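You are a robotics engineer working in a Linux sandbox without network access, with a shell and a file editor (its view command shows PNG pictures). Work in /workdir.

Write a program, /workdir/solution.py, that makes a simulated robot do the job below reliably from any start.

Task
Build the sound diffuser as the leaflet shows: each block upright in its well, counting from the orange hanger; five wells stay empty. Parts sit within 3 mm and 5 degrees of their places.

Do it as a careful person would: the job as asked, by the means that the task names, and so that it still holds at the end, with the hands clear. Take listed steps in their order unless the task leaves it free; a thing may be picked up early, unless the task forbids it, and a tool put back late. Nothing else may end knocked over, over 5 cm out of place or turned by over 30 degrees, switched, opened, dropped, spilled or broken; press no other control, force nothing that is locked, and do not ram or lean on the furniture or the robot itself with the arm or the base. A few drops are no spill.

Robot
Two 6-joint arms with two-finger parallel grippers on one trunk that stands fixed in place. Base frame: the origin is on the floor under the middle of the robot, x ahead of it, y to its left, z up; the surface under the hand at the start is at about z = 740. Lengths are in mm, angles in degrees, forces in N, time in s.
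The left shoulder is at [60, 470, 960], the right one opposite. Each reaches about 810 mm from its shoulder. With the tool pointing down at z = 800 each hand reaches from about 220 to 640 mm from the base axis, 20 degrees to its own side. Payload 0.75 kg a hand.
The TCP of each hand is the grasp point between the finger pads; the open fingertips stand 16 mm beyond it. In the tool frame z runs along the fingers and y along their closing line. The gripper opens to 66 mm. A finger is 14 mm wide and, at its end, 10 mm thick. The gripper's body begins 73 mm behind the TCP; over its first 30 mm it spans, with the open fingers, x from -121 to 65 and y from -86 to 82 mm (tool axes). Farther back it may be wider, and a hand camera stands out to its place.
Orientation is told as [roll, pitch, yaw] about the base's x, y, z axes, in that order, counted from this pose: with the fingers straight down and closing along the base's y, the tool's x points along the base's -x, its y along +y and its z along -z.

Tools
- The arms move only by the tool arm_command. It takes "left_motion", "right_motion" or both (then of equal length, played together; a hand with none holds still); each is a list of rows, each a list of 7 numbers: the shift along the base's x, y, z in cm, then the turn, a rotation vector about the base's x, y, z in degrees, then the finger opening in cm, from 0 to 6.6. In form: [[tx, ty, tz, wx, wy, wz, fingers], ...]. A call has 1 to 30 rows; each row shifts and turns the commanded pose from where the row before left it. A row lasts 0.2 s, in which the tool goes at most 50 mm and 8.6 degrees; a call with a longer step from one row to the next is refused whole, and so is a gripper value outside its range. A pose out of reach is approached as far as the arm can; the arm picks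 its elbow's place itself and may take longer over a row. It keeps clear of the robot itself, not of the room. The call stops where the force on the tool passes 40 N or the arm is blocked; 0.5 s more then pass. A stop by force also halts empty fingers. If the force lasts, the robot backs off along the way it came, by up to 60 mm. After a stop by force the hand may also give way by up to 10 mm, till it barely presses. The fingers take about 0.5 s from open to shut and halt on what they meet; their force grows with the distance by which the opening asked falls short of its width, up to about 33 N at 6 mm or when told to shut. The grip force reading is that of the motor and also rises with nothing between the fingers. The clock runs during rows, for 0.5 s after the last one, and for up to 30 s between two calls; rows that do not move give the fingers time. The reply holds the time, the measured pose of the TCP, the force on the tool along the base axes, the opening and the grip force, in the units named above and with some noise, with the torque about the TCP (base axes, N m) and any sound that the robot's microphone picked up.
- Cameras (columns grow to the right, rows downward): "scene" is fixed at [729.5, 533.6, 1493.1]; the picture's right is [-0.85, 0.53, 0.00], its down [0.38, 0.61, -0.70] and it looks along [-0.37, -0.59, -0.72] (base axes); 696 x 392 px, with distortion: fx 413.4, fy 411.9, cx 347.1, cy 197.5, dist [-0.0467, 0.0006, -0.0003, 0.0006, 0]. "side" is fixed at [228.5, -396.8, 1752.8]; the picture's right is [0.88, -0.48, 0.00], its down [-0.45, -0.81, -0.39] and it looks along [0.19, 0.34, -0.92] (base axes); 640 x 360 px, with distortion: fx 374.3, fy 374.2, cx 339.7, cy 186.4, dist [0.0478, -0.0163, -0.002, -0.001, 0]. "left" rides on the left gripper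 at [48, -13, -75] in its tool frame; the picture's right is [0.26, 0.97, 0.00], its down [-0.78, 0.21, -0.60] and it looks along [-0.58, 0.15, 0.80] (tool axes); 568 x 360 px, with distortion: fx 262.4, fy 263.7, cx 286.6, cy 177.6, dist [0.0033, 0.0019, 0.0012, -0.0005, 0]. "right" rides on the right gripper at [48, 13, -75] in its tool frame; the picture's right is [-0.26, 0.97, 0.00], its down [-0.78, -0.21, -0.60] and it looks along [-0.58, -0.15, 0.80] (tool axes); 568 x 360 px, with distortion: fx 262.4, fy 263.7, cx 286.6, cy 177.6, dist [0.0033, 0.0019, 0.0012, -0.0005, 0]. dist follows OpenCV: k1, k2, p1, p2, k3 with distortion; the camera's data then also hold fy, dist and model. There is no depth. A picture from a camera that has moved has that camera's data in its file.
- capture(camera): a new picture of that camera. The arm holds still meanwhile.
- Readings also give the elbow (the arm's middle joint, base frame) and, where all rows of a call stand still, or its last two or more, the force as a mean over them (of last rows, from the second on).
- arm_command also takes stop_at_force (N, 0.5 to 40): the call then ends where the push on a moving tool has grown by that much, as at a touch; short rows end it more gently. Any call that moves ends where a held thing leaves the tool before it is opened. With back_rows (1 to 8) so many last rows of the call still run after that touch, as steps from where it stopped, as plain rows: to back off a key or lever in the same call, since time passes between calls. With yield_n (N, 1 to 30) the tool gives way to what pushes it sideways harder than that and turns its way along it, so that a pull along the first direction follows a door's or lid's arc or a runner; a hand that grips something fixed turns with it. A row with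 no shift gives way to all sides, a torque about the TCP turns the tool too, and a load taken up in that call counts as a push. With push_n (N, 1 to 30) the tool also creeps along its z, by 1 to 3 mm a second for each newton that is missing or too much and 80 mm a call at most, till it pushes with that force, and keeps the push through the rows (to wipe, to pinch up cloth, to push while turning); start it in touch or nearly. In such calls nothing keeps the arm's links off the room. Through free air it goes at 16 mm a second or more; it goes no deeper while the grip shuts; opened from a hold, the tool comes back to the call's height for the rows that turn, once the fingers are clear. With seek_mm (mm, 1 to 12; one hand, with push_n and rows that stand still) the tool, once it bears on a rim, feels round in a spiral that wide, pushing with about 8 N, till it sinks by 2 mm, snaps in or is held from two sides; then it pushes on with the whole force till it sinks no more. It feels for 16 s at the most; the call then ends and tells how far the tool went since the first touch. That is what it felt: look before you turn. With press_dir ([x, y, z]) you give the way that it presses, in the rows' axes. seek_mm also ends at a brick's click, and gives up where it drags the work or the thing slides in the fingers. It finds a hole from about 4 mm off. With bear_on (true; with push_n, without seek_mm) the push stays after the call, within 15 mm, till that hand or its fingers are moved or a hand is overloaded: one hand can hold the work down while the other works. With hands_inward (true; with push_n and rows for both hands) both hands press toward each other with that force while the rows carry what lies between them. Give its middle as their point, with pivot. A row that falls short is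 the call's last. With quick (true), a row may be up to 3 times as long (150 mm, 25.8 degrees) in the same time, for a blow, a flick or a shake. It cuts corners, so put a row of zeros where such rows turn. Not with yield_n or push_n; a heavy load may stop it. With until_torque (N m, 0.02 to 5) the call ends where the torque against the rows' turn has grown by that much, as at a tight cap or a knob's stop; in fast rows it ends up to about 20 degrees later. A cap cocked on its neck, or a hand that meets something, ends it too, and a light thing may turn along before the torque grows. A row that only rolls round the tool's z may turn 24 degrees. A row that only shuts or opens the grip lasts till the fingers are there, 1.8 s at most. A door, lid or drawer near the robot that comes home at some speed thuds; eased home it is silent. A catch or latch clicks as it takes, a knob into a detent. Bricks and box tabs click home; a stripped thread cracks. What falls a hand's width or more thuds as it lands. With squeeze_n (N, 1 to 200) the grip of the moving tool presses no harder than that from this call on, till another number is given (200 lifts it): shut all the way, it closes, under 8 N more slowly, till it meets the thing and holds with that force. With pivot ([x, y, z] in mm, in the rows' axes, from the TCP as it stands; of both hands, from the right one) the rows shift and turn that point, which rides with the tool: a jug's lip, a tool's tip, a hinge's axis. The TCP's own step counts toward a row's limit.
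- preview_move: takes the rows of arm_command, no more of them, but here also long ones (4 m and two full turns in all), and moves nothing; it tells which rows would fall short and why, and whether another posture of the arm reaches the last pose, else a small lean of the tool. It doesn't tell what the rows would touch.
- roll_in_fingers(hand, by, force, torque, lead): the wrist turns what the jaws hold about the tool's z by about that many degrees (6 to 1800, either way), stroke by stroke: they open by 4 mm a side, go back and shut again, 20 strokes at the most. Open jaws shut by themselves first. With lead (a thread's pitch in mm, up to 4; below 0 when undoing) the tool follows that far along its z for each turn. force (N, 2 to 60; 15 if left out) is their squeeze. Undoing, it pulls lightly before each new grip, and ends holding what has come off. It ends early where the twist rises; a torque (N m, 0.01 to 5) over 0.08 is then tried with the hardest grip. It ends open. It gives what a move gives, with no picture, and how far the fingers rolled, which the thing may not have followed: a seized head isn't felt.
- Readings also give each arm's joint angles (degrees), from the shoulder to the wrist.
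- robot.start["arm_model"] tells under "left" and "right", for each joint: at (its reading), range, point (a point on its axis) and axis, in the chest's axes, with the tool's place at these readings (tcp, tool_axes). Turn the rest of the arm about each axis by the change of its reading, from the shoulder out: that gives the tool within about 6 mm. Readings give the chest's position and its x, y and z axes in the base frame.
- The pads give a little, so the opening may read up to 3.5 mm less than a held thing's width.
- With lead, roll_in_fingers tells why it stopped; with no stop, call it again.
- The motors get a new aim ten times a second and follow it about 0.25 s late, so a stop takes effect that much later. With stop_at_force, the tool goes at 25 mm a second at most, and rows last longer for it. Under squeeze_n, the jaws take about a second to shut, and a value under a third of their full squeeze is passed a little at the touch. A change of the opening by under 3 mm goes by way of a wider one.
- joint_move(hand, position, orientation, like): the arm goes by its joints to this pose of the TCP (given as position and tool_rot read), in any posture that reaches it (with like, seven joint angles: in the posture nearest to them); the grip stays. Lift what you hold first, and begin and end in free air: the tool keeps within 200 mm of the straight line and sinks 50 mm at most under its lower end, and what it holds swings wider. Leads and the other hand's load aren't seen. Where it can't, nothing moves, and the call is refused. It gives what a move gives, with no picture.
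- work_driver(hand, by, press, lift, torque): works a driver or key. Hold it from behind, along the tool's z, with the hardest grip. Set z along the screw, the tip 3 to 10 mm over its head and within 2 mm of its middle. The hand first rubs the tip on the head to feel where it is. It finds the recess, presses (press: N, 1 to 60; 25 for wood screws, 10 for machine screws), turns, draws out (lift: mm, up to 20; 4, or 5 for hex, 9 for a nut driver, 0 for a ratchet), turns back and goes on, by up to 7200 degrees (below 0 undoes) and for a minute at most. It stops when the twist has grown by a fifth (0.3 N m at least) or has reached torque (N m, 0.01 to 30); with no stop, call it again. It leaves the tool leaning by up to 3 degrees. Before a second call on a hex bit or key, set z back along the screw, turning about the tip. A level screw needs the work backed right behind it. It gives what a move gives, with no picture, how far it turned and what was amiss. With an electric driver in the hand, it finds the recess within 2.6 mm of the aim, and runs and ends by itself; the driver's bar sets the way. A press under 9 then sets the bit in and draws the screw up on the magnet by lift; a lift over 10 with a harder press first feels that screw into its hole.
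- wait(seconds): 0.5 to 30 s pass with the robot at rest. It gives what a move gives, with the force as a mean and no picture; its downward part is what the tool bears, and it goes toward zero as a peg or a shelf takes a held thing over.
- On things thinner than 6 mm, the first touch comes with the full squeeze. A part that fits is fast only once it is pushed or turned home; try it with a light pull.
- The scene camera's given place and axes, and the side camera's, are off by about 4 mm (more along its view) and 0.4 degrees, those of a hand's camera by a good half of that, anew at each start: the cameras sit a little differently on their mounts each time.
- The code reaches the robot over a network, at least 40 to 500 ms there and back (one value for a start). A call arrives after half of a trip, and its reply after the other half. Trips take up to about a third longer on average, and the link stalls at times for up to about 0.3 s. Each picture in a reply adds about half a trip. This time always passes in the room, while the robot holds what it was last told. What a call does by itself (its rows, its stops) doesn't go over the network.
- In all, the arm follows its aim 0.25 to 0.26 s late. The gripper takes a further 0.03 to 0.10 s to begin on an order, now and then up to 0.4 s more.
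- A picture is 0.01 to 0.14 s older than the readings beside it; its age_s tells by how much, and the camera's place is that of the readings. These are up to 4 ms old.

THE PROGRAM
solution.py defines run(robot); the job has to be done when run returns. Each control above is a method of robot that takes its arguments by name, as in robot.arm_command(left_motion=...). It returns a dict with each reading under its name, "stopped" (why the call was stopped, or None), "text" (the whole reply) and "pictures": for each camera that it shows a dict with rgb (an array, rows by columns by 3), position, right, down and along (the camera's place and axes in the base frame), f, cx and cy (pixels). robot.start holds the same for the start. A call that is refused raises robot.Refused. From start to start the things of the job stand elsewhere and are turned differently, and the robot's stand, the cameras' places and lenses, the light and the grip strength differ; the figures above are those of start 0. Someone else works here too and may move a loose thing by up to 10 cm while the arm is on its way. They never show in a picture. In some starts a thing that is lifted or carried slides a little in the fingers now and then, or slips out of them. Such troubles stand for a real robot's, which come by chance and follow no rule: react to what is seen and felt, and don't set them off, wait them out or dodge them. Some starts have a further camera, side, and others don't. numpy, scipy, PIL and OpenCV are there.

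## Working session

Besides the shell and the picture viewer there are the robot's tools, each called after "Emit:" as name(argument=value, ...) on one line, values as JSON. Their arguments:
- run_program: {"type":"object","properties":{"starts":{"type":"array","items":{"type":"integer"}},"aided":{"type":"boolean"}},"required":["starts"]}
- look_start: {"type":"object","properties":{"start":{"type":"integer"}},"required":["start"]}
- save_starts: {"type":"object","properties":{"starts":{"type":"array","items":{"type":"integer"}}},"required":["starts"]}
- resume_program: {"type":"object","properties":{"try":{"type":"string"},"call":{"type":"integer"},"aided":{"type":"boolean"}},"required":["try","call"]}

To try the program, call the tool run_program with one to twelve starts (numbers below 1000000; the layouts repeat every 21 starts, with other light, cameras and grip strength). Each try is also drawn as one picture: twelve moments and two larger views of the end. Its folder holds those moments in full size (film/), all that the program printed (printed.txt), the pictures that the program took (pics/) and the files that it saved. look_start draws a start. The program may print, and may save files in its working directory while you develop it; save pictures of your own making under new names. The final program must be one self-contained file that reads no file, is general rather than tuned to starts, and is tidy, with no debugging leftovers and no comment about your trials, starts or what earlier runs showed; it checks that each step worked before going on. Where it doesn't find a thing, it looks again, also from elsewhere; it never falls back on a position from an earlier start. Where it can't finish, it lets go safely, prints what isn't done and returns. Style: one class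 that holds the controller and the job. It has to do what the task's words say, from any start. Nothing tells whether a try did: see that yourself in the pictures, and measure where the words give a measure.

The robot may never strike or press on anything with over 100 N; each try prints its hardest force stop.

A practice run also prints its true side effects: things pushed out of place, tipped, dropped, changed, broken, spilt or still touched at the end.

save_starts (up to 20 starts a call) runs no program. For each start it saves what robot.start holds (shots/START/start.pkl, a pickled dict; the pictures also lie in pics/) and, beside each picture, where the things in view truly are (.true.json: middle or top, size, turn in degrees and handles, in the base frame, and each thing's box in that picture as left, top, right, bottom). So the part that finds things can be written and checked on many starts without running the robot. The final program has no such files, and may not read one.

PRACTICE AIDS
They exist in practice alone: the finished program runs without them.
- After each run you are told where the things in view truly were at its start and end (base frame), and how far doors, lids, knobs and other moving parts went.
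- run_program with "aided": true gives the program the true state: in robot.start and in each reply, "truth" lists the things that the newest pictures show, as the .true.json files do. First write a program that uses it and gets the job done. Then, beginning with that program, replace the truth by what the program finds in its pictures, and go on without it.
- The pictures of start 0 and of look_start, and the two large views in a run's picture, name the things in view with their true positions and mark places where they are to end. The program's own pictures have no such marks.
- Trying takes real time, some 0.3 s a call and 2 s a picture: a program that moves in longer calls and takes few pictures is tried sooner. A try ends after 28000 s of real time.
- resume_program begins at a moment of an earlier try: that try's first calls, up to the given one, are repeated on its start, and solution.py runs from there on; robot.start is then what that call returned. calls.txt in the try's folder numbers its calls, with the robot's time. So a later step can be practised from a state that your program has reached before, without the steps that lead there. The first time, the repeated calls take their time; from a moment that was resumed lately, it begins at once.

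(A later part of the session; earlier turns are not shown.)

```bash
cd /workdir/dev; ls; wc -l src/*; cat src/a_geometry.py
```

```text
__pycache__
allplan.py
b_0.pkl
b_1.pkl
b_2.pkl
b_20.pkl
b_3.pkl
b_4.pkl
b_5.pkl
b_6.pkl
b_7.pkl
b_8.pkl
ba.py
ba2.py
build.py
cal.pkl
cal7_0.pkl
cal7_1.pkl
cal7_2.pkl
cal7_20.pkl
cal7_3.pkl
cal7_7.pkl
calfit.py
calfit2.py
col.py
core.py
dbg.py
det.py
dv.py
ed.py
ex.py
found_0.pkl
found_1.pkl
found_2.pkl
found_20.pkl
found_3.pkl
found_7.pkl
geo1.py
geo2.pkl
geo2.py
lib.py
o1.txt
o2.txt
plansim.py
pv.py
recal.py
rr.py
scene_0.png
scene_18.png
scene_9.png
sheet.py
side.png
sites.pkl
src
src_ctx2
sv.py
sv2.py
tr1.py
trayloc.py
trays.pkl
z.png
z.py
z2.png
  256 src/a_geometry.py
  291 src/b_vision.py
  377 src/c_class.py
  272 src/d_job.py
 1196 total
"""Builds the sound diffuser: twenty blocks go upright into the wells of the frame, as the leaflet shows.

Each arm is calibrated on the frame's lattice with its own camera, so all places are known relative to the frame.
Lengths are in mm and angles in degrees; poses are 4 x 4 matrices.
"""
from functools import partial
from itertools import product
from types import SimpleNamespace as Record

import cv2
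import numpy as np
from scipy.ndimage import gaussian_filter1d
from scipy.optimize import least_squares
from scipy.spatial.transform import Rotation

# The job: colours in the leaflet's order, and its plan from above, the hanger's row first.
HEIGHT = {'yellow': 30.0, 'red': 55.0, 'blue': 80.0, 'black': 105.0}
PLAN = (('blue', None, 'red', 'black', 'yellow'),
        ('yellow', 'black', 'blue', None, 'red'),
        ('black', 'red', None, 'yellow', 'blue'),
        (None, 'blue', 'yellow', 'red', 'black'),
        ('red', 'yellow', 'black', 'blue', None))
WELLS = {colour: [(row, line.index(colour)) for row, line in enumerate(PLAN)] for colour in HEIGHT}
WIDTH, ROUNDING = 38.0, 2.0
PITCH, WALL, DEPTH = 42.2, 3.0, 11.0
TABLE, RIM = 740.0, 769.0
FRAME_HALF = np.array([2.5 * PITCH + WALL / 2, 2.5 * PITCH + WALL / 2, (RIM - TABLE) / 2])

# Hands and their loads travel above this height.
FLOOR = 880.0

# A block enters its well lowest corner first: how it leans, how far back from the well's corner it starts, how deep it dips.
LEAN, SET_BACK, DIP = 4.0, 2.0, 2.0

# The map of the table.
CELL = 4.0
GRID = np.stack(np.meshgrid(np.arange(200, 1000, CELL), np.arange(-700, 700, CELL), [TABLE], indexing='ij'), -1)[:, :, 0]

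# The robot.
SIDE = {'left': -1, 'right': 1}
UPPER_ARM, FOREARM, HAND = np.array([60.0, 0.0, 300.0]), 300.0, 199.7
REACH = 603.5
OPEN, AJAR, SHUT = 66.0, 54.0, 28.0
DOWN = np.diag([-1.0, 1.0, -1.0])
FINGER = np.array([(x, y, z) for z, xs, ys in ((16, (-5, 5), (0, 5)), (-35, (-18, 19), (0, 24)), (-55, (-20, 28), (0, 27)))
                   for x in xs for y in ys], float)
# For keeping clear: sections through a finger (z, x from, x to, thickness), and boxes round the rail, two cameras and the wrist.
FINGER_SECTIONS = ((16, -7, 7, 10), (0, -10, 10, 14), (-17, -14, 15, 19), (-35, -19, 20, 24), (-73, -24, 32, 28))
HAND_BOXES = (((-27, 27), (-88, 88), (-106, -71)), ((25, 66), (-29, 29), (-106, -71)),
              ((-124, -25), (-30, 30), (-160, -88)), ((-40, 40), (-48, 48), (-240, -100)))
# Spread of an arm's errors: joint offsets, bending per N m, place and lean of its foot, camera place and turn on its mount.
ERROR_SPREAD = np.r_[[4.0] * 6, [0.6] * 4, [12.0] * 3, [0.6] * 2, 2.0, 2.0, 5.0, [0.25] * 3]

# How far each soft joint's order must lead it: per N m of gravity, and against friction.
SAG = np.array([0, -0.21, -0.25, -0.75, -0.35, 0])
FRICTION = np.array([0.3, 0.7, 0.42, 0.13, 0.1, 0.32])

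# Postures for looking at the frame: heading toward the other arm's side, tilt and height of the TCP.
CALIBRATION = ((45, 0, 1010), (45, -18, 990), (0, 0, 960), (-30, 10, 930), (0, 30, 915), (20, -10, 910), (45, 35, 950),
               (45, 15, 905), (90, 30, 915), (90, 0, 960), (120, 0, 920), (70, -10, 905))

# Looks over the table: ahead of the frame, toward the arm's own side, heading toward the other side, tilt.
SURVEY = ((-150, 50, 15, 5), (-130, 130, 80, -5), (-150, 280, 0, 0), (-110, 330, -55, 0), (40, 300, -45, 0), (170, 330, 0, 0),
          (20, 250, 40, -10), (180, 130, 20, 5))

# Looks at the frame past a held block: heading, tilt and how far to the side of the picture the frame lies.
GLANCES = ((-10, 0, 0.62), (20, 0, 0.62), (90, 0, -0.62), (-35, 5, 0.62), (60, -10, -0.62))

# Grips that the planner weighs, and what it charges for setting a block down on the way or moving another one aside.
TILTS = np.r_[-50:-20:10, -20:71:5].astype(float)
RELAY_COST, BLOCKER_COST = 2.0, 2.6

# Doubt about a block's pose along and about its own axes.
STANDING = (8, 8, 0.05, 0.01, 0.01, 15)
GRIPPED = (2, 2, 0.1, 0.2, 0.05, 0.5)
HELD = (3, 0.3, 3, 0.2, 3, 0.3)

MAT, OTHER, HIDDEN = 0, 5, 6
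LABEL = {colour: index + 1 for index, colour in enumerate(HEIGHT)}


# ---------------------------------------------------------------------------------------------------- geometry

def spin(axis, angle):
    """Rotation matrices about a coordinate axis."""
    angle = np.radians(angle)
    i, j = (axis + 1) % 3, (axis + 2) % 3
    rot = np.zeros(np.shape(angle) + (3, 3))
    rot[..., axis, axis] = 1
    rot[..., i, i] = rot[..., j, j] = np.cos(angle)
    rot[..., j, i] = np.sin(angle)
    rot[..., i, j] = -np.sin(angle)
    return rot


def pose(place=(0, 0, 0), rot=np.eye(3)):
    out = np.zeros(np.broadcast_shapes(np.shape(place)[:-1], rot.shape[:-2]) + (4, 4))
    out[..., :3, :3], out[..., :3, 3], out[..., 3, 3] = rot, place, 1
    return out


def twist_pose(twist):
    """Pose from a shift and a rotation vector."""
    twist = np.asarray(twist, float)
    return pose(twist[..., :3], Rotation.from_rotvec(np.radians(twist[..., 3:])).as_matrix())


def pose_twist(frame):
    return np.concatenate([frame[..., :3, 3], np.degrees(Rotation.from_matrix(frame[..., :3, :3]).as_rotvec())], -1)


def inv(frame):
    rot = np.swapaxes(frame[..., :3, :3], -1, -2)
    return pose(-(rot @ frame[..., :3, 3:])[..., 0], rot)


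def carry(frame, points):
    return np.asarray(points, float) @ np.swapaxes(frame[..., :3, :3], -1, -2) + frame[..., None, :3, 3]


def raised(frame, height):
    return pose(np.multiply.outer(height, (0, 0, 1))) @ frame


def tool_rot(yaw, tilt):
    """Fingers closing on a level line and leaning by tilt toward the heading yaw."""
    return spin(2, yaw) @ spin(1, -np.asarray(tilt, float)) @ DOWN


def between(start, end, share):
    """Poses on the straight way from start to end."""
    turn = Rotation.from_matrix(end[:3, :3] @ start[:3, :3].T).as_rotvec()
    return pose(start[:3, 3] + share[:, None] * (end[:3, 3] - start[:3, 3]),
                Rotation.from_rotvec(share[:, None] * turn).as_matrix() @ start[:3, :3])


def eased(count):
    return (1 - np.cos(np.pi * np.arange(1, count + 1) / count)) / 2


def grasp(colour, tilt):
    """Pose of the tool in an upright block's frame, gripping its top above the next lower colour."""
    depth = 15.0 if colour == 'yellow' else 20.0
    cos, sin = np.cos(np.radians(tilt)), np.sin(np.radians(tilt))
    return pose(np.stack([-7 * sin, 0 * sin, HEIGHT[colour] / 2 - depth + 16 * cos + 6 * abs(sin)], -1), tool_rot(0, tilt))


def heading(frame):
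    return np.degrees(np.arctan2(frame[..., 1, 0], frame[..., 0, 0]))


def box_corners(half):
    return np.array(list(product((-1, 1), repeat=3))) * half


def half_size(colour):
    return np.array([WIDTH, WIDTH, HEIGHT[colour]]) / 2


def corners_of(block):
    return carry(block.pose, box_corners(half_size(block.colour)))


def in_well(well, colour, quarter=0, corner=(0, 0), back=0.0, depth=DEPTH, lean=0.0):
    """Pose of a block on the frame, leaning over one lower corner that lies back from its place and depth under the rim."""
    toward = np.r_[corner, 0]
    tip = np.r_[(2 - np.array(well)) * PITCH + np.multiply(corner, WIDTH / 2 - back), -depth]
    return (twist_pose(np.r_[tip, -lean * toward[1], lean * toward[0], 0])
            @ pose((0, 0, HEIGHT[colour] / 2) - toward * WIDTH / 2, spin(2, 90 * np.asarray(quarter))))


def hand_parts(opening):
    """The corners of convex bodies that enclose the hand, in the tool's frame."""
    rings = [[(x, opening / 2 + y, z) for x in xs for y in (0, thick)] for z, *xs, thick in FINGER_SECTIONS]
    finger = np.array([lower + upper for lower, upper in zip(rings, rings[1:])])
    return np.concatenate([finger, finger * [1, -1, 1], [list(product(*box)) for box in HAND_BOXES]])


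def box_gaps(tools, parts, boxes, halves):
    """Gap between the hand at each of its poses and each box, at least."""
    local = inv(boxes) @ tools[:, None]
    gaps = np.full(local.shape[:2], 99.0)
    near = np.linalg.norm(local[..., :3, 3] - 80 * local[..., :3, 2], axis=-1) < 190 + np.linalg.norm(halves, axis=1)
    local, half = local[near], halves[near.nonzero()[1], None]
    points = carry(local, parts.swapaxes(0, 1).reshape(-1, 3)).reshape(len(local), 8, len(parts), 3)
    centre, extent = inv(local)[:, None, :3, 3], half @ abs(local[:, :3, :3])
    gaps[near] = np.max([points.min(1) - half, -half - points.max(1),
                         parts.min(1) - centre - extent, centre - extent - parts.max(1)], axis=(0, 3)).min(1)
    return gaps


# -------------------------------------------------------------------------------------------------- kinematics

def links(q):
    """Joint axes and joint places relative to the shoulder, and the tool's rotation."""
    waist = spin(2, q[..., 0])
    upper = waist @ spin(1, q[..., 1])
    fore = upper @ spin(1, q[..., 2])
    rolled = fore @ spin(2, q[..., 3])
    tool = rolled @ spin(1, q[..., 4]) @ spin(2, q[..., 5])
    elbow = upper @ UPPER_ARM
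    wrist = elbow + fore[..., 2] * FOREARM
    axes = np.stack([waist[..., 2], waist[..., 1], waist[..., 1], fore[..., 2], rolled[..., 1], tool[..., 2]], -2)
    return axes, np.stack([0 * elbow, 0 * elbow, elbow, wrist, wrist, wrist], -2), tool


def forward(shoulder, q):
    _, places, tool = links(q)
    return pose(shoulder + places[..., 5, :] + tool[..., 2] * HAND, tool)


def arm_angles(wrist):
    """Waist, shoulder and elbow angles for a place of the wrist relative to the shoulder, elbow up."""
    upper, kink = np.linalg.norm(UPPER_ARM), np.arctan2(UPPER_ARM[0], UPPER_ARM[2])
    bend = np.arccos(np.clip(((wrist ** 2).sum(-1) - upper ** 2 - FOREARM ** 2) / (2 * upper * FOREARM), -1, 1))
    lean = np.arctan2(np.hypot(wrist[..., 0], wrist[..., 1]), wrist[..., 2])
    lean = lean - np.arctan2(FOREARM * np.sin(bend), upper + FOREARM * np.cos(bend))
    return np.degrees(np.stack([np.arctan2(wrist[..., 1], wrist[..., 0]), lean - kink, bend + kink], -1))


def backward(shoulder, tool):
    q = arm_angles(tool[..., :3, 3] - tool[..., :3, 2] * HAND - shoulder)
    rest = np.swapaxes(spin(2, q[..., 0]) @ spin(1, q[..., 1] + q[..., 2]), -1, -2) @ tool[..., :3, :3]
    wrist = [np.arctan2(rest[..., 1, 2], rest[..., 0, 2]), np.arccos(np.clip(rest[..., 2, 2], -1, 1)),
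             np.arctan2(rest[..., 2, 1], -rest[..., 2, 0])]
    return np.concatenate([q, np.degrees(np.stack(wrist, -1))], -1)


def gravity(q, load=0.0):
    """Torque (N m) that the arm's weight and a load (kg) put on each joint."""
    axes, places, tool = links(q)
    elbow, wrist = places[..., 2, :], places[..., 3, :]
    masses = ((0.8, elbow / 2, 2), (0.75, 0.4 * elbow + 0.6 * wrist, 3), (0.9, wrist + tool @ [-15.0, 0, 90], 6),
              (np.asarray(load)[..., None], wrist + tool[..., 2] * HAND, 6))
    return sum(mass * (np.cross(centre[..., None, :] - places, [0, 0, -9.81e-3]) * axes).sum(-1) * (np.arange(6) < count)
               for mass, centre, count in masses)


def joint_errors(errors, q, load):
    return errors[:6] + np.r_[0, errors[6:10], 0] * gravity(q + errors[:6], load)


def foot(shoulder, errors):
    return twist_pose(np.r_[shoulder + errors[10:13], errors[13:15], 0])


def correction(shoulder, errors, q, load):
    """What takes a pose as the motors read it to the true one."""
    return foot(shoulder, errors) @ forward(0, q + joint_errors(errors, q, load)) @ inv(forward(shoulder, q))


def jacobian(shoulder, q, frame):
    """Twist of a frame that rides on the tool, in its own axes, for one degree of each joint."""
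    axes, places, _ = links(q)
    rot = frame[:3, :3]
    return np.r_[(np.radians(np.cross(axes, frame[:3, 3] - shoulder - places)) @ rot).T, (axes @ rot).T]
```

```bash
cd /workdir/dev; cat src/b_vision.py
```

```text
# ------------------------------------------------------------------------------------------------------ vision

def camera_pose(picture):
    u, _, vt = np.linalg.svd(np.array([picture['right'], picture['down'], picture['along']], float).T)
    return pose(picture['position'], u @ vt)


def undistorted(picture):
    lens = np.array([[picture['f'], 0, picture['cx']], [0, picture.get('fy', picture['f']), picture['cy']], [0, 0, 1]])
    rgb = np.ascontiguousarray(picture['rgb'])
    maps = cv2.initUndistortRectifyMap(lens, np.array(picture.get('dist', [0] * 5), float), None, lens,
                                       rgb.shape[1::-1], cv2.CV_32FC1)
    return cv2.remap(rgb, *maps, cv2.INTER_CUBIC, borderMode=cv2.BORDER_REPLICATE), lens


def to_pixels(view, local):
    return local[..., :2] / np.maximum(local[..., 2:], 1.0) * np.diag(view.lens)[:2] + view.lens[:2, 2]


def project(view, points):
    return to_pixels(view, (points - view.pose[:3, 3]) @ view.pose[:3, :3])


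def sample(image, pixels, outside=None):
    """Interpolated values of an image; with outside, the nearest values and that one beyond the border."""
    flat = np.clip(pixels, -1e4, 1e4).reshape(-1, 2).astype(np.float32)
    padded = np.r_[flat, np.zeros((1024 - len(flat) % 1024, 2), np.float32)].reshape(-1, 1024, 2)
    if outside is None:
        values = cv2.remap(image, padded, None, cv2.INTER_LINEAR, borderMode=cv2.BORDER_REPLICATE)
    else:
        values = cv2.remap(image, padded, None, cv2.INTER_NEAREST, borderValue=outside)
    return values.reshape((-1,) + image.shape[2:])[:len(flat)].reshape(pixels.shape[:-1] + image.shape[2:])


def on_map(layer, points):
    return sample(layer.astype(np.float32), ((points[..., :2] - GRID[0, 0, :2]) / CELL)[..., ::-1])


def disc(radius):
    return cv2.getStructuringElement(cv2.MORPH_ELLIPSE, (2 * int(radius / CELL) + 1,) * 2)


def paint(image, view, points, value):
    """Fills the outline of a convex body."""
    hull = cv2.convexHull(np.round(np.clip(project(view, points), -2e4, 2e4) * 8).astype(np.int32))
    cv2.fillConvexPoly(image, hull, value, shift=3)


def log_colours(rgb):
    return np.log(cv2.GaussianBlur(rgb.astype(np.float32), (0, 0), 0.8) + 3)


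def mat_samples(rgb):
    colours = log_colours(rgb)[::4, ::4].reshape(-1, 3)
    red, green, blue = colours.T
    return colours[(red < green - 0.04) & (blue < green - 0.05) & (green > 3.6) & (green < 5.3)]


def classify(rgb, mat):
    """Labels each pixel by its colour relative to that of the green mat."""
    colours = log_colours(rgb) - mat
    light = colours[..., 1]
    red, blue = colours[..., 0] - light, colours[..., 2] - light
    labels = np.full(light.shape, OTHER, np.uint8)
    labels[(abs(red) < 0.13) & (abs(blue) < 0.15) & (light < 0.45)] = MAT
    labels[(light < -0.9) | ((red > 0.13) & (blue > -0.15) & (light < 0.05))] = LABEL['black']
    labels[(blue < -0.33) & (red > 0) & (red < 0.6)] = LABEL['yellow']
    labels[(red > 0.6) & (blue > -0.38)] = LABEL['red']
    labels[(blue > 0.25) & (blue > red + 0.2)] = LABEL['blue']
    return labels


def hidden_by(eye, points, blocks):
    """Which points lie behind one of the blocks."""
    hidden = np.zeros(len(points), bool)
    for block in blocks:
        back, half = inv(block.pose), half_size(block.colour) + 1.0
        start = carry(back, [eye])
        way = carry(back, points) - start + 1e-9
        near, far = (-np.sign(way) * half - start) / way, (np.sign(way) * half - start) / way
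        hidden |= np.maximum(near.max(1), 0) < np.minimum(far.min(1), 1)
    return hidden


def lattice_edges(eye):
    """Points on the edges of the frame's walls that show from eye, their tangents and their ways toward the dark."""
    axis, line, face, cell, along, low = np.array(list(product(
        (0, 1), np.arange(-2.5, 3), (-1, 1), range(-2, 3), np.array([-0.28, 0, 0.28]) * PITCH, (0, 1)))).T
    across, tangent = np.eye(3)[axis.astype(int)], np.eye(3)[1 - axis.astype(int)]
    points = across * (line * PITCH + face * WALL / 2)[:, None] + tangent * (cell * PITCH + along)[:, None]
    points[:, 2] = -DEPTH * low
    rise = (eye - points) * DEPTH / (eye - points)[:, 2:]
    out = (rise * across).sum(1) * face
    sharp = np.linalg.norm(eye - points, axis=1) * np.hypot(out, DEPTH) / DEPTH < 280
    floor_shows = (abs(line + 0.1 * face) < 2.5) & (out > 2.5) & (out < 35) & (abs((rise * tangent).sum(1) + along) < 17)
    keep = np.where(low, floor_shows, sharp | (out > 0))
    return points[keep], tangent[keep], (across * (face * (1 - 2 * low))[:, None])[keep], np.ones(keep.sum(), bool)


def block_edges(half, eye):
    """Points on a block's rounded edges that show from eye, their tangents, their ways outward, and which are on the outline."""
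    parts = []
    for axis, a, b in product(range(3), (-1, 1), (-1, 1)):
        tangent, first, second = np.roll(np.eye(3), -axis, 0) * [[1], [a], [b]]
        centre = (first + second) * (half - ROUNDING)
        shown = [(eye - centre) @ face > ROUNDING for face in (first, second)]
        if any(shown):
            bulge = first + second if all(shown) else np.cross(tangent, eye - centre)
            bulge = bulge / np.linalg.norm(bulge) * np.sign(bulge @ (first + second))
            along = np.linspace(3 - half[axis], half[axis] - 3, int(half[axis] / 1.5))[:, None]
            common = np.r_[tangent, first - second if all(shown) else bulge, not all(shown)]
            parts.append(np.c_[centre + ROUNDING * bulge + along * tangent, np.tile(common, (len(along), 1))])
    table = np.concatenate(parts)
    return table[:, :3], table[:, 3:6], table[:, 6:9], table[:, 9] > 0


def edge_sites(view, frame, edges, others):
    """Where a body's edges should be in a picture, leaving out those that are hidden."""
    points, tangents, ways, outline = edges(carry(inv(frame), [view.pose[:3, 3]])[0])
    world = carry(frame, points)
    pixels = project(view, world)
    tangent = project(view, carry(frame, points + 0.5 * tangents)) - pixels
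    normal = tangent[:, ::-1] * [-1, 1] / (np.linalg.norm(tangent, axis=1, keepdims=True) + 1e-9)
    normal *= np.sign(((project(view, carry(frame, points + 0.5 * ways)) - pixels) * normal).sum(1, keepdims=True))
    keep = ((world - view.pose[:3, 3]) @ view.pose[:3, 2] > 15) & (sample(view.labels, pixels, HIDDEN) != HIDDEN)
    keep[keep] = ~hidden_by(view.pose[:3, 3], world[keep], others)
    return points[keep], pixels[keep], normal[keep], outline[keep]


def edge_offsets(image, pixels, normal, reach):
    """Offset and strength of the strongest edge across each site: a fall in a grey image, any step in a coloured one."""
    steps = np.arange(-reach - 1, reach + 1.01, 0.5)
    grid = (pixels[:, None, None] + normal[:, None, None] * steps[:, None, None]
            + (normal[:, ::-1] * [-1, 1])[:, None, None] * np.arange(-2, 3)[:, None])
    slope = -2 * gaussian_filter1d(sample(image, grid).mean(2), 1.2, axis=1, order=1, mode='nearest')
    if slope.ndim == 3:
        slope = np.linalg.norm(slope, axis=2)
    best, rows = slope[:, 2:-2].argmax(1) + 2, np.arange(len(slope))
    before, peak, after = slope[rows, best - 1], slope[rows, best], slope[rows, best + 1]
    offset = steps[best] + 0.5 * np.clip(0.5 * (before - after) / np.minimum(before - 2 * peak + after, -1e-6), -1, 1)
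    return offset, peak * ((peak >= before) & (peak >= after))


def align(frame, spread, edges, views, stages, others):
    """Fits a body's pose to its edges in the views.

    spread is the doubt about frame along and about its own axes. Each stage is (one image per view, reach in pixels,
    strength of a clear edge). Bright things look a little larger than they are, so that is fitted as well.
    """
    prior, back, swell = np.diag(1 / np.r_[spread, 0.5] ** 2), inv(frame), 0.0
    fit = Record(pose=frame, cov=np.diag(np.square(spread)), shown=0, matched=0)
    for images, reach, clear in stages:
        sites, fit.shown, fit.matched = [], 0, 0
        for view, image in zip(views, images):
            points, pixels, normal, outline = edge_sites(view, fit.pose, edges, others)
            use = outline | (image.ndim == 3)
            if use.any():
                offset, strength = edge_offsets(image, pixels[use], normal[use], reach)
                sites.append((view, points[use], normal[use], (pixels[use] * normal[use]).sum(1) + offset,
                              np.minimum(strength / clear, 1) * (strength > clear / 4), outline[use]))
        if not sites:
            return fit
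        weight, outline = (np.concatenate([site[k] for site in sites]) for k in (4, 5))
        for _ in range(4):
            frames = fit.pose @ twist_pose(np.r_[np.zeros((1, 6)), 0.01 * np.eye(6)])
            gaps = np.concatenate([found - (project(view, carry(frames, points)) * normal).sum(-1)
                                   for view, points, normal, found, _, _ in sites], 1)
            gap, slope = gaps[0] - swell * outline, np.c_[(gaps[0] - gaps[1:]).T / 0.01, outline]
            trust = weight / (1 + (4 * gap / reach) ** 2) / 0.6 ** 2
            cov = np.linalg.inv(slope.T @ (slope * trust[:, None]) + prior)
            step = cov @ (slope.T @ (trust * gap) - prior @ np.r_[pose_twist(back @ fit.pose), swell])
            fit.pose, fit.cov, swell = fit.pose @ twist_pose(step[:6]), cov[:6, :6], swell + step[6]
        fit.shown, fit.matched = len(gap), int(((abs(gap) < 0.8) & (weight > 0)).sum())
    return fit


def frame_from_above(view):
    """Best match of the empty frame in a fixed camera's picture: score and pose."""
    cell, span = 2.0, 75
    xs, ys = np.arange(150, 820, cell), np.arange(-450, 450, cell)
    plan = sample(view.rgb.min(2).astype(np.float32), project(view, np.dstack([*np.meshgrid(xs, ys, indexing='ij'),
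                                                                              np.full((len(xs), len(ys)), RIM)])))
    grid = np.dstack(np.meshgrid(*[np.arange(-span, span + 1) * cell] * 2, indexing='ij'))
    best = (-1.0, None)
    for yaw in np.arange(-44, 46, 2.0):
        local = grid @ spin(2, yaw)[:2, :2]
        off_wall = abs(local % PITCH - PITCH / 2).min(2)
        template = (abs(local).max(2) < 2.5 * PITCH + WALL / 2) * (0.6 + np.exp(-off_wall ** 2 / 8))
        _, score, _, (j, i) = cv2.minMaxLoc(cv2.matchTemplate(plan, template.astype(np.float32), cv2.TM_CCOEFF_NORMED))
        if score > best[0]:
            best = (score, pose((xs[i + span], ys[j + span], RIM), spin(2, yaw)))
    return best


def lattice_lines(*places):
    return PITCH * np.array([(place, along)[::order] + (0,) for order, place, along
                             in product((1, -1), places, np.arange(-2.25, 2.5, 0.5))])


def search_lattice(view, frame, cov, blocks, rng):
    """Rough pose of the frame and the blocks in it in a hand's picture, by a narrowing random search within the doubt cov."""
    grey = cv2.GaussianBlur(view.rgb.min(2).astype(np.float32), (0, 0), 0.7)
    ridges = cv2.morphologyEx(grey, cv2.MORPH_TOPHAT, np.ones((9, 9), np.uint8)) * (view.labels == OTHER)
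    ridges = np.minimum(ridges / (np.percentile(ridges[view.labels == OTHER], 85) + 1), 1).astype(np.float32)
    pale = (view.labels == OTHER).astype(np.float32) - (view.labels == MAT)
    cues = [(ridges, lattice_lines(*np.arange(-2.5, 3))), (pale, lattice_lines(-2.3, 2.3)), (-pale, lattice_lines(-2.75, 2.75))]
    cues = [(image, points[~hidden_by(view.pose[:3, 3], carry(frame, points), blocks)]) for image, points in cues]
    for block in blocks:
        top = carry(inv(frame) @ block.pose, box_corners((13, 13, HEIGHT[block.colour] / 2))[1::2])
        cues.append((2 * (view.labels == LABEL[block.colour]).astype(np.float32), top))
    root, eye = np.linalg.cholesky(cov), inv(view.pose)
    best = np.zeros((1, 6))
    for scale, count, keep, blur, share in ((1.2, 4000, 30, 6, 0), (0.3, 100, 30, 3, 1), (0.15, 100, 20, 2, 2),
                                            (0.08, 100, 10, 1.5, 3), (0.04, 100, 3, 1, 4), (0.015, 100, 1, 1, 4)):
        tries = (best[:, None] + scale * rng.normal(size=(len(best), count, 6))).reshape(-1, 6)
        local = eye @ frame @ twist_pose(tries @ root.T)
        scores = [sample(cv2.GaussianBlur(image, (0, 0), blur), to_pixels(view, carry(local, points))).sum(1) for image, points in cues]
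        best = tries[np.argsort(0.5 * (tries ** 2).sum(1) - share * scores[0] - sum(scores[1:]))[:keep]]
    return frame @ twist_pose(best[0] @ root.T)


def fit_lattice(view, frame, spread, others):
    grey = [view.rgb.mean(2, dtype=np.float32)]
    return align(frame, spread, lattice_edges, [view], [(grey, reach, 15) for reach in (4, 2.5, 1.5, 1.5)], others)


def outline_votes(block, views, others):
    """How many points on a block's outline the pictures bear out, and how many they speak against."""
    own, agree, deny = LABEL[block.colour], 0, 0.0
    for view in views:
        _, pixels, normal, outline = edge_sites(view, block.pose, partial(block_edges, half_size(block.colour)), others)
        inner, outer = (sample(view.labels, (pixels + step * normal)[outline], HIDDEN) for step in (-2.5, 2.5))
        agree += ((inner == own) & (outer != own)).sum()
        deny += ((inner == MAT) | (inner == OTHER)).sum() + 0.3 * ((inner != HIDDEN) & ((inner != own) | (outer == own))).sum()
    return agree, deny


def fit_block(block, spread, views, others, reaches=(6, 3)):
    """Fits a block first to its colour's outline and then to its edges."""
    masks = [cv2.GaussianBlur((view.labels == LABEL[block.colour]).astype(np.float32), (0, 0), 0.7) for view in views]
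    colours = [np.sqrt(view.rgb.astype(np.float32)) for view in views]
    stages = [(masks, reach, 0.25) for reach in reaches] + [(colours, 2, 0.6), (colours, 1.5, 0.6)]
    return align(block.pose, spread, partial(block_edges, half_size(block.colour)), views, stages, others)


def sees(view, point, margin=0):
    local = (point - view.pose[:3, 3]) @ view.pose[:3, :3]
    pixel = to_pixels(view, local)
    return local[2] > 15 and (pixel > -margin).all() and (pixel < np.add(view.labels.shape[::-1], margin)).all()


def likely_places(views, colour, height, allowed, count):
    """Places on the map where most pictures show a column of this colour and height."""
    worth = np.zeros(7, np.float32)
    worth[[LABEL[colour], MAT, OTHER]] = 1, -2, -1
    levels = []
    for z in (5, height / 2, height - 4):
        labels = np.array([sample(view.labels, project(view, GRID[allowed] + [0, 0, z]), HIDDEN) for view in views])
        levels.append(worth[labels].sum(0) / ((labels != HIDDEN).sum(0) + 1.5))
    score = np.zeros(allowed.shape, np.float32)
    score[allowed] = np.min(levels, 0) + levels[-1]
    score = cv2.blur(score, (7, 7))
    for _ in range(count):
        best = GRID[np.unravel_index(score.argmax(), score.shape)]
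        if score.max() < 0.1:
            break
        yield best
        score[np.linalg.norm(GRID - best, axis=2) < 30] = -1


def nearest_views(views, point):
    return sorted((view for view in views if sees(view, point)), key=lambda view: np.linalg.norm(view.pose[:3, 3] - point))[:10]


def find_standing(views, colour, place, others):
    """The upright block that fits the pictures best near a place."""
    half = half_size(colour)
    centre = np.r_[place[:2], TABLE + half[2]]
    views = nearest_views(views, centre)
    tries = twist_pose([(*(centre + (x, y, 0)), 0, 0, yaw) for x, y, yaw in product(*[np.arange(-8, 9, 2)] * 2, range(0, 90, 10))])
    probes = np.array([(x * half[0] - 2 * x, y * half[1] - 2 * y, z * half[2] - 2 * z)
                       for x, y, z in product((-1, 0, 1), (-1, 0, 1), (-1, 0, 1)) if x or y])
    worth = np.zeros(7)
    worth[[LABEL[colour], MAT, OTHER]] = 1, -2, -1
    score = sum(worth[sample(view.labels, project(view, carry(tries, probes)), HIDDEN)].sum(1) for view in views)
    block = Record(colour=colour, pose=tries[np.argmax(score)], well=None)
    block.pose = fit_block(block, STANDING, views, others).pose
    block.votes = outline_votes(block, views, others)
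    return block
```

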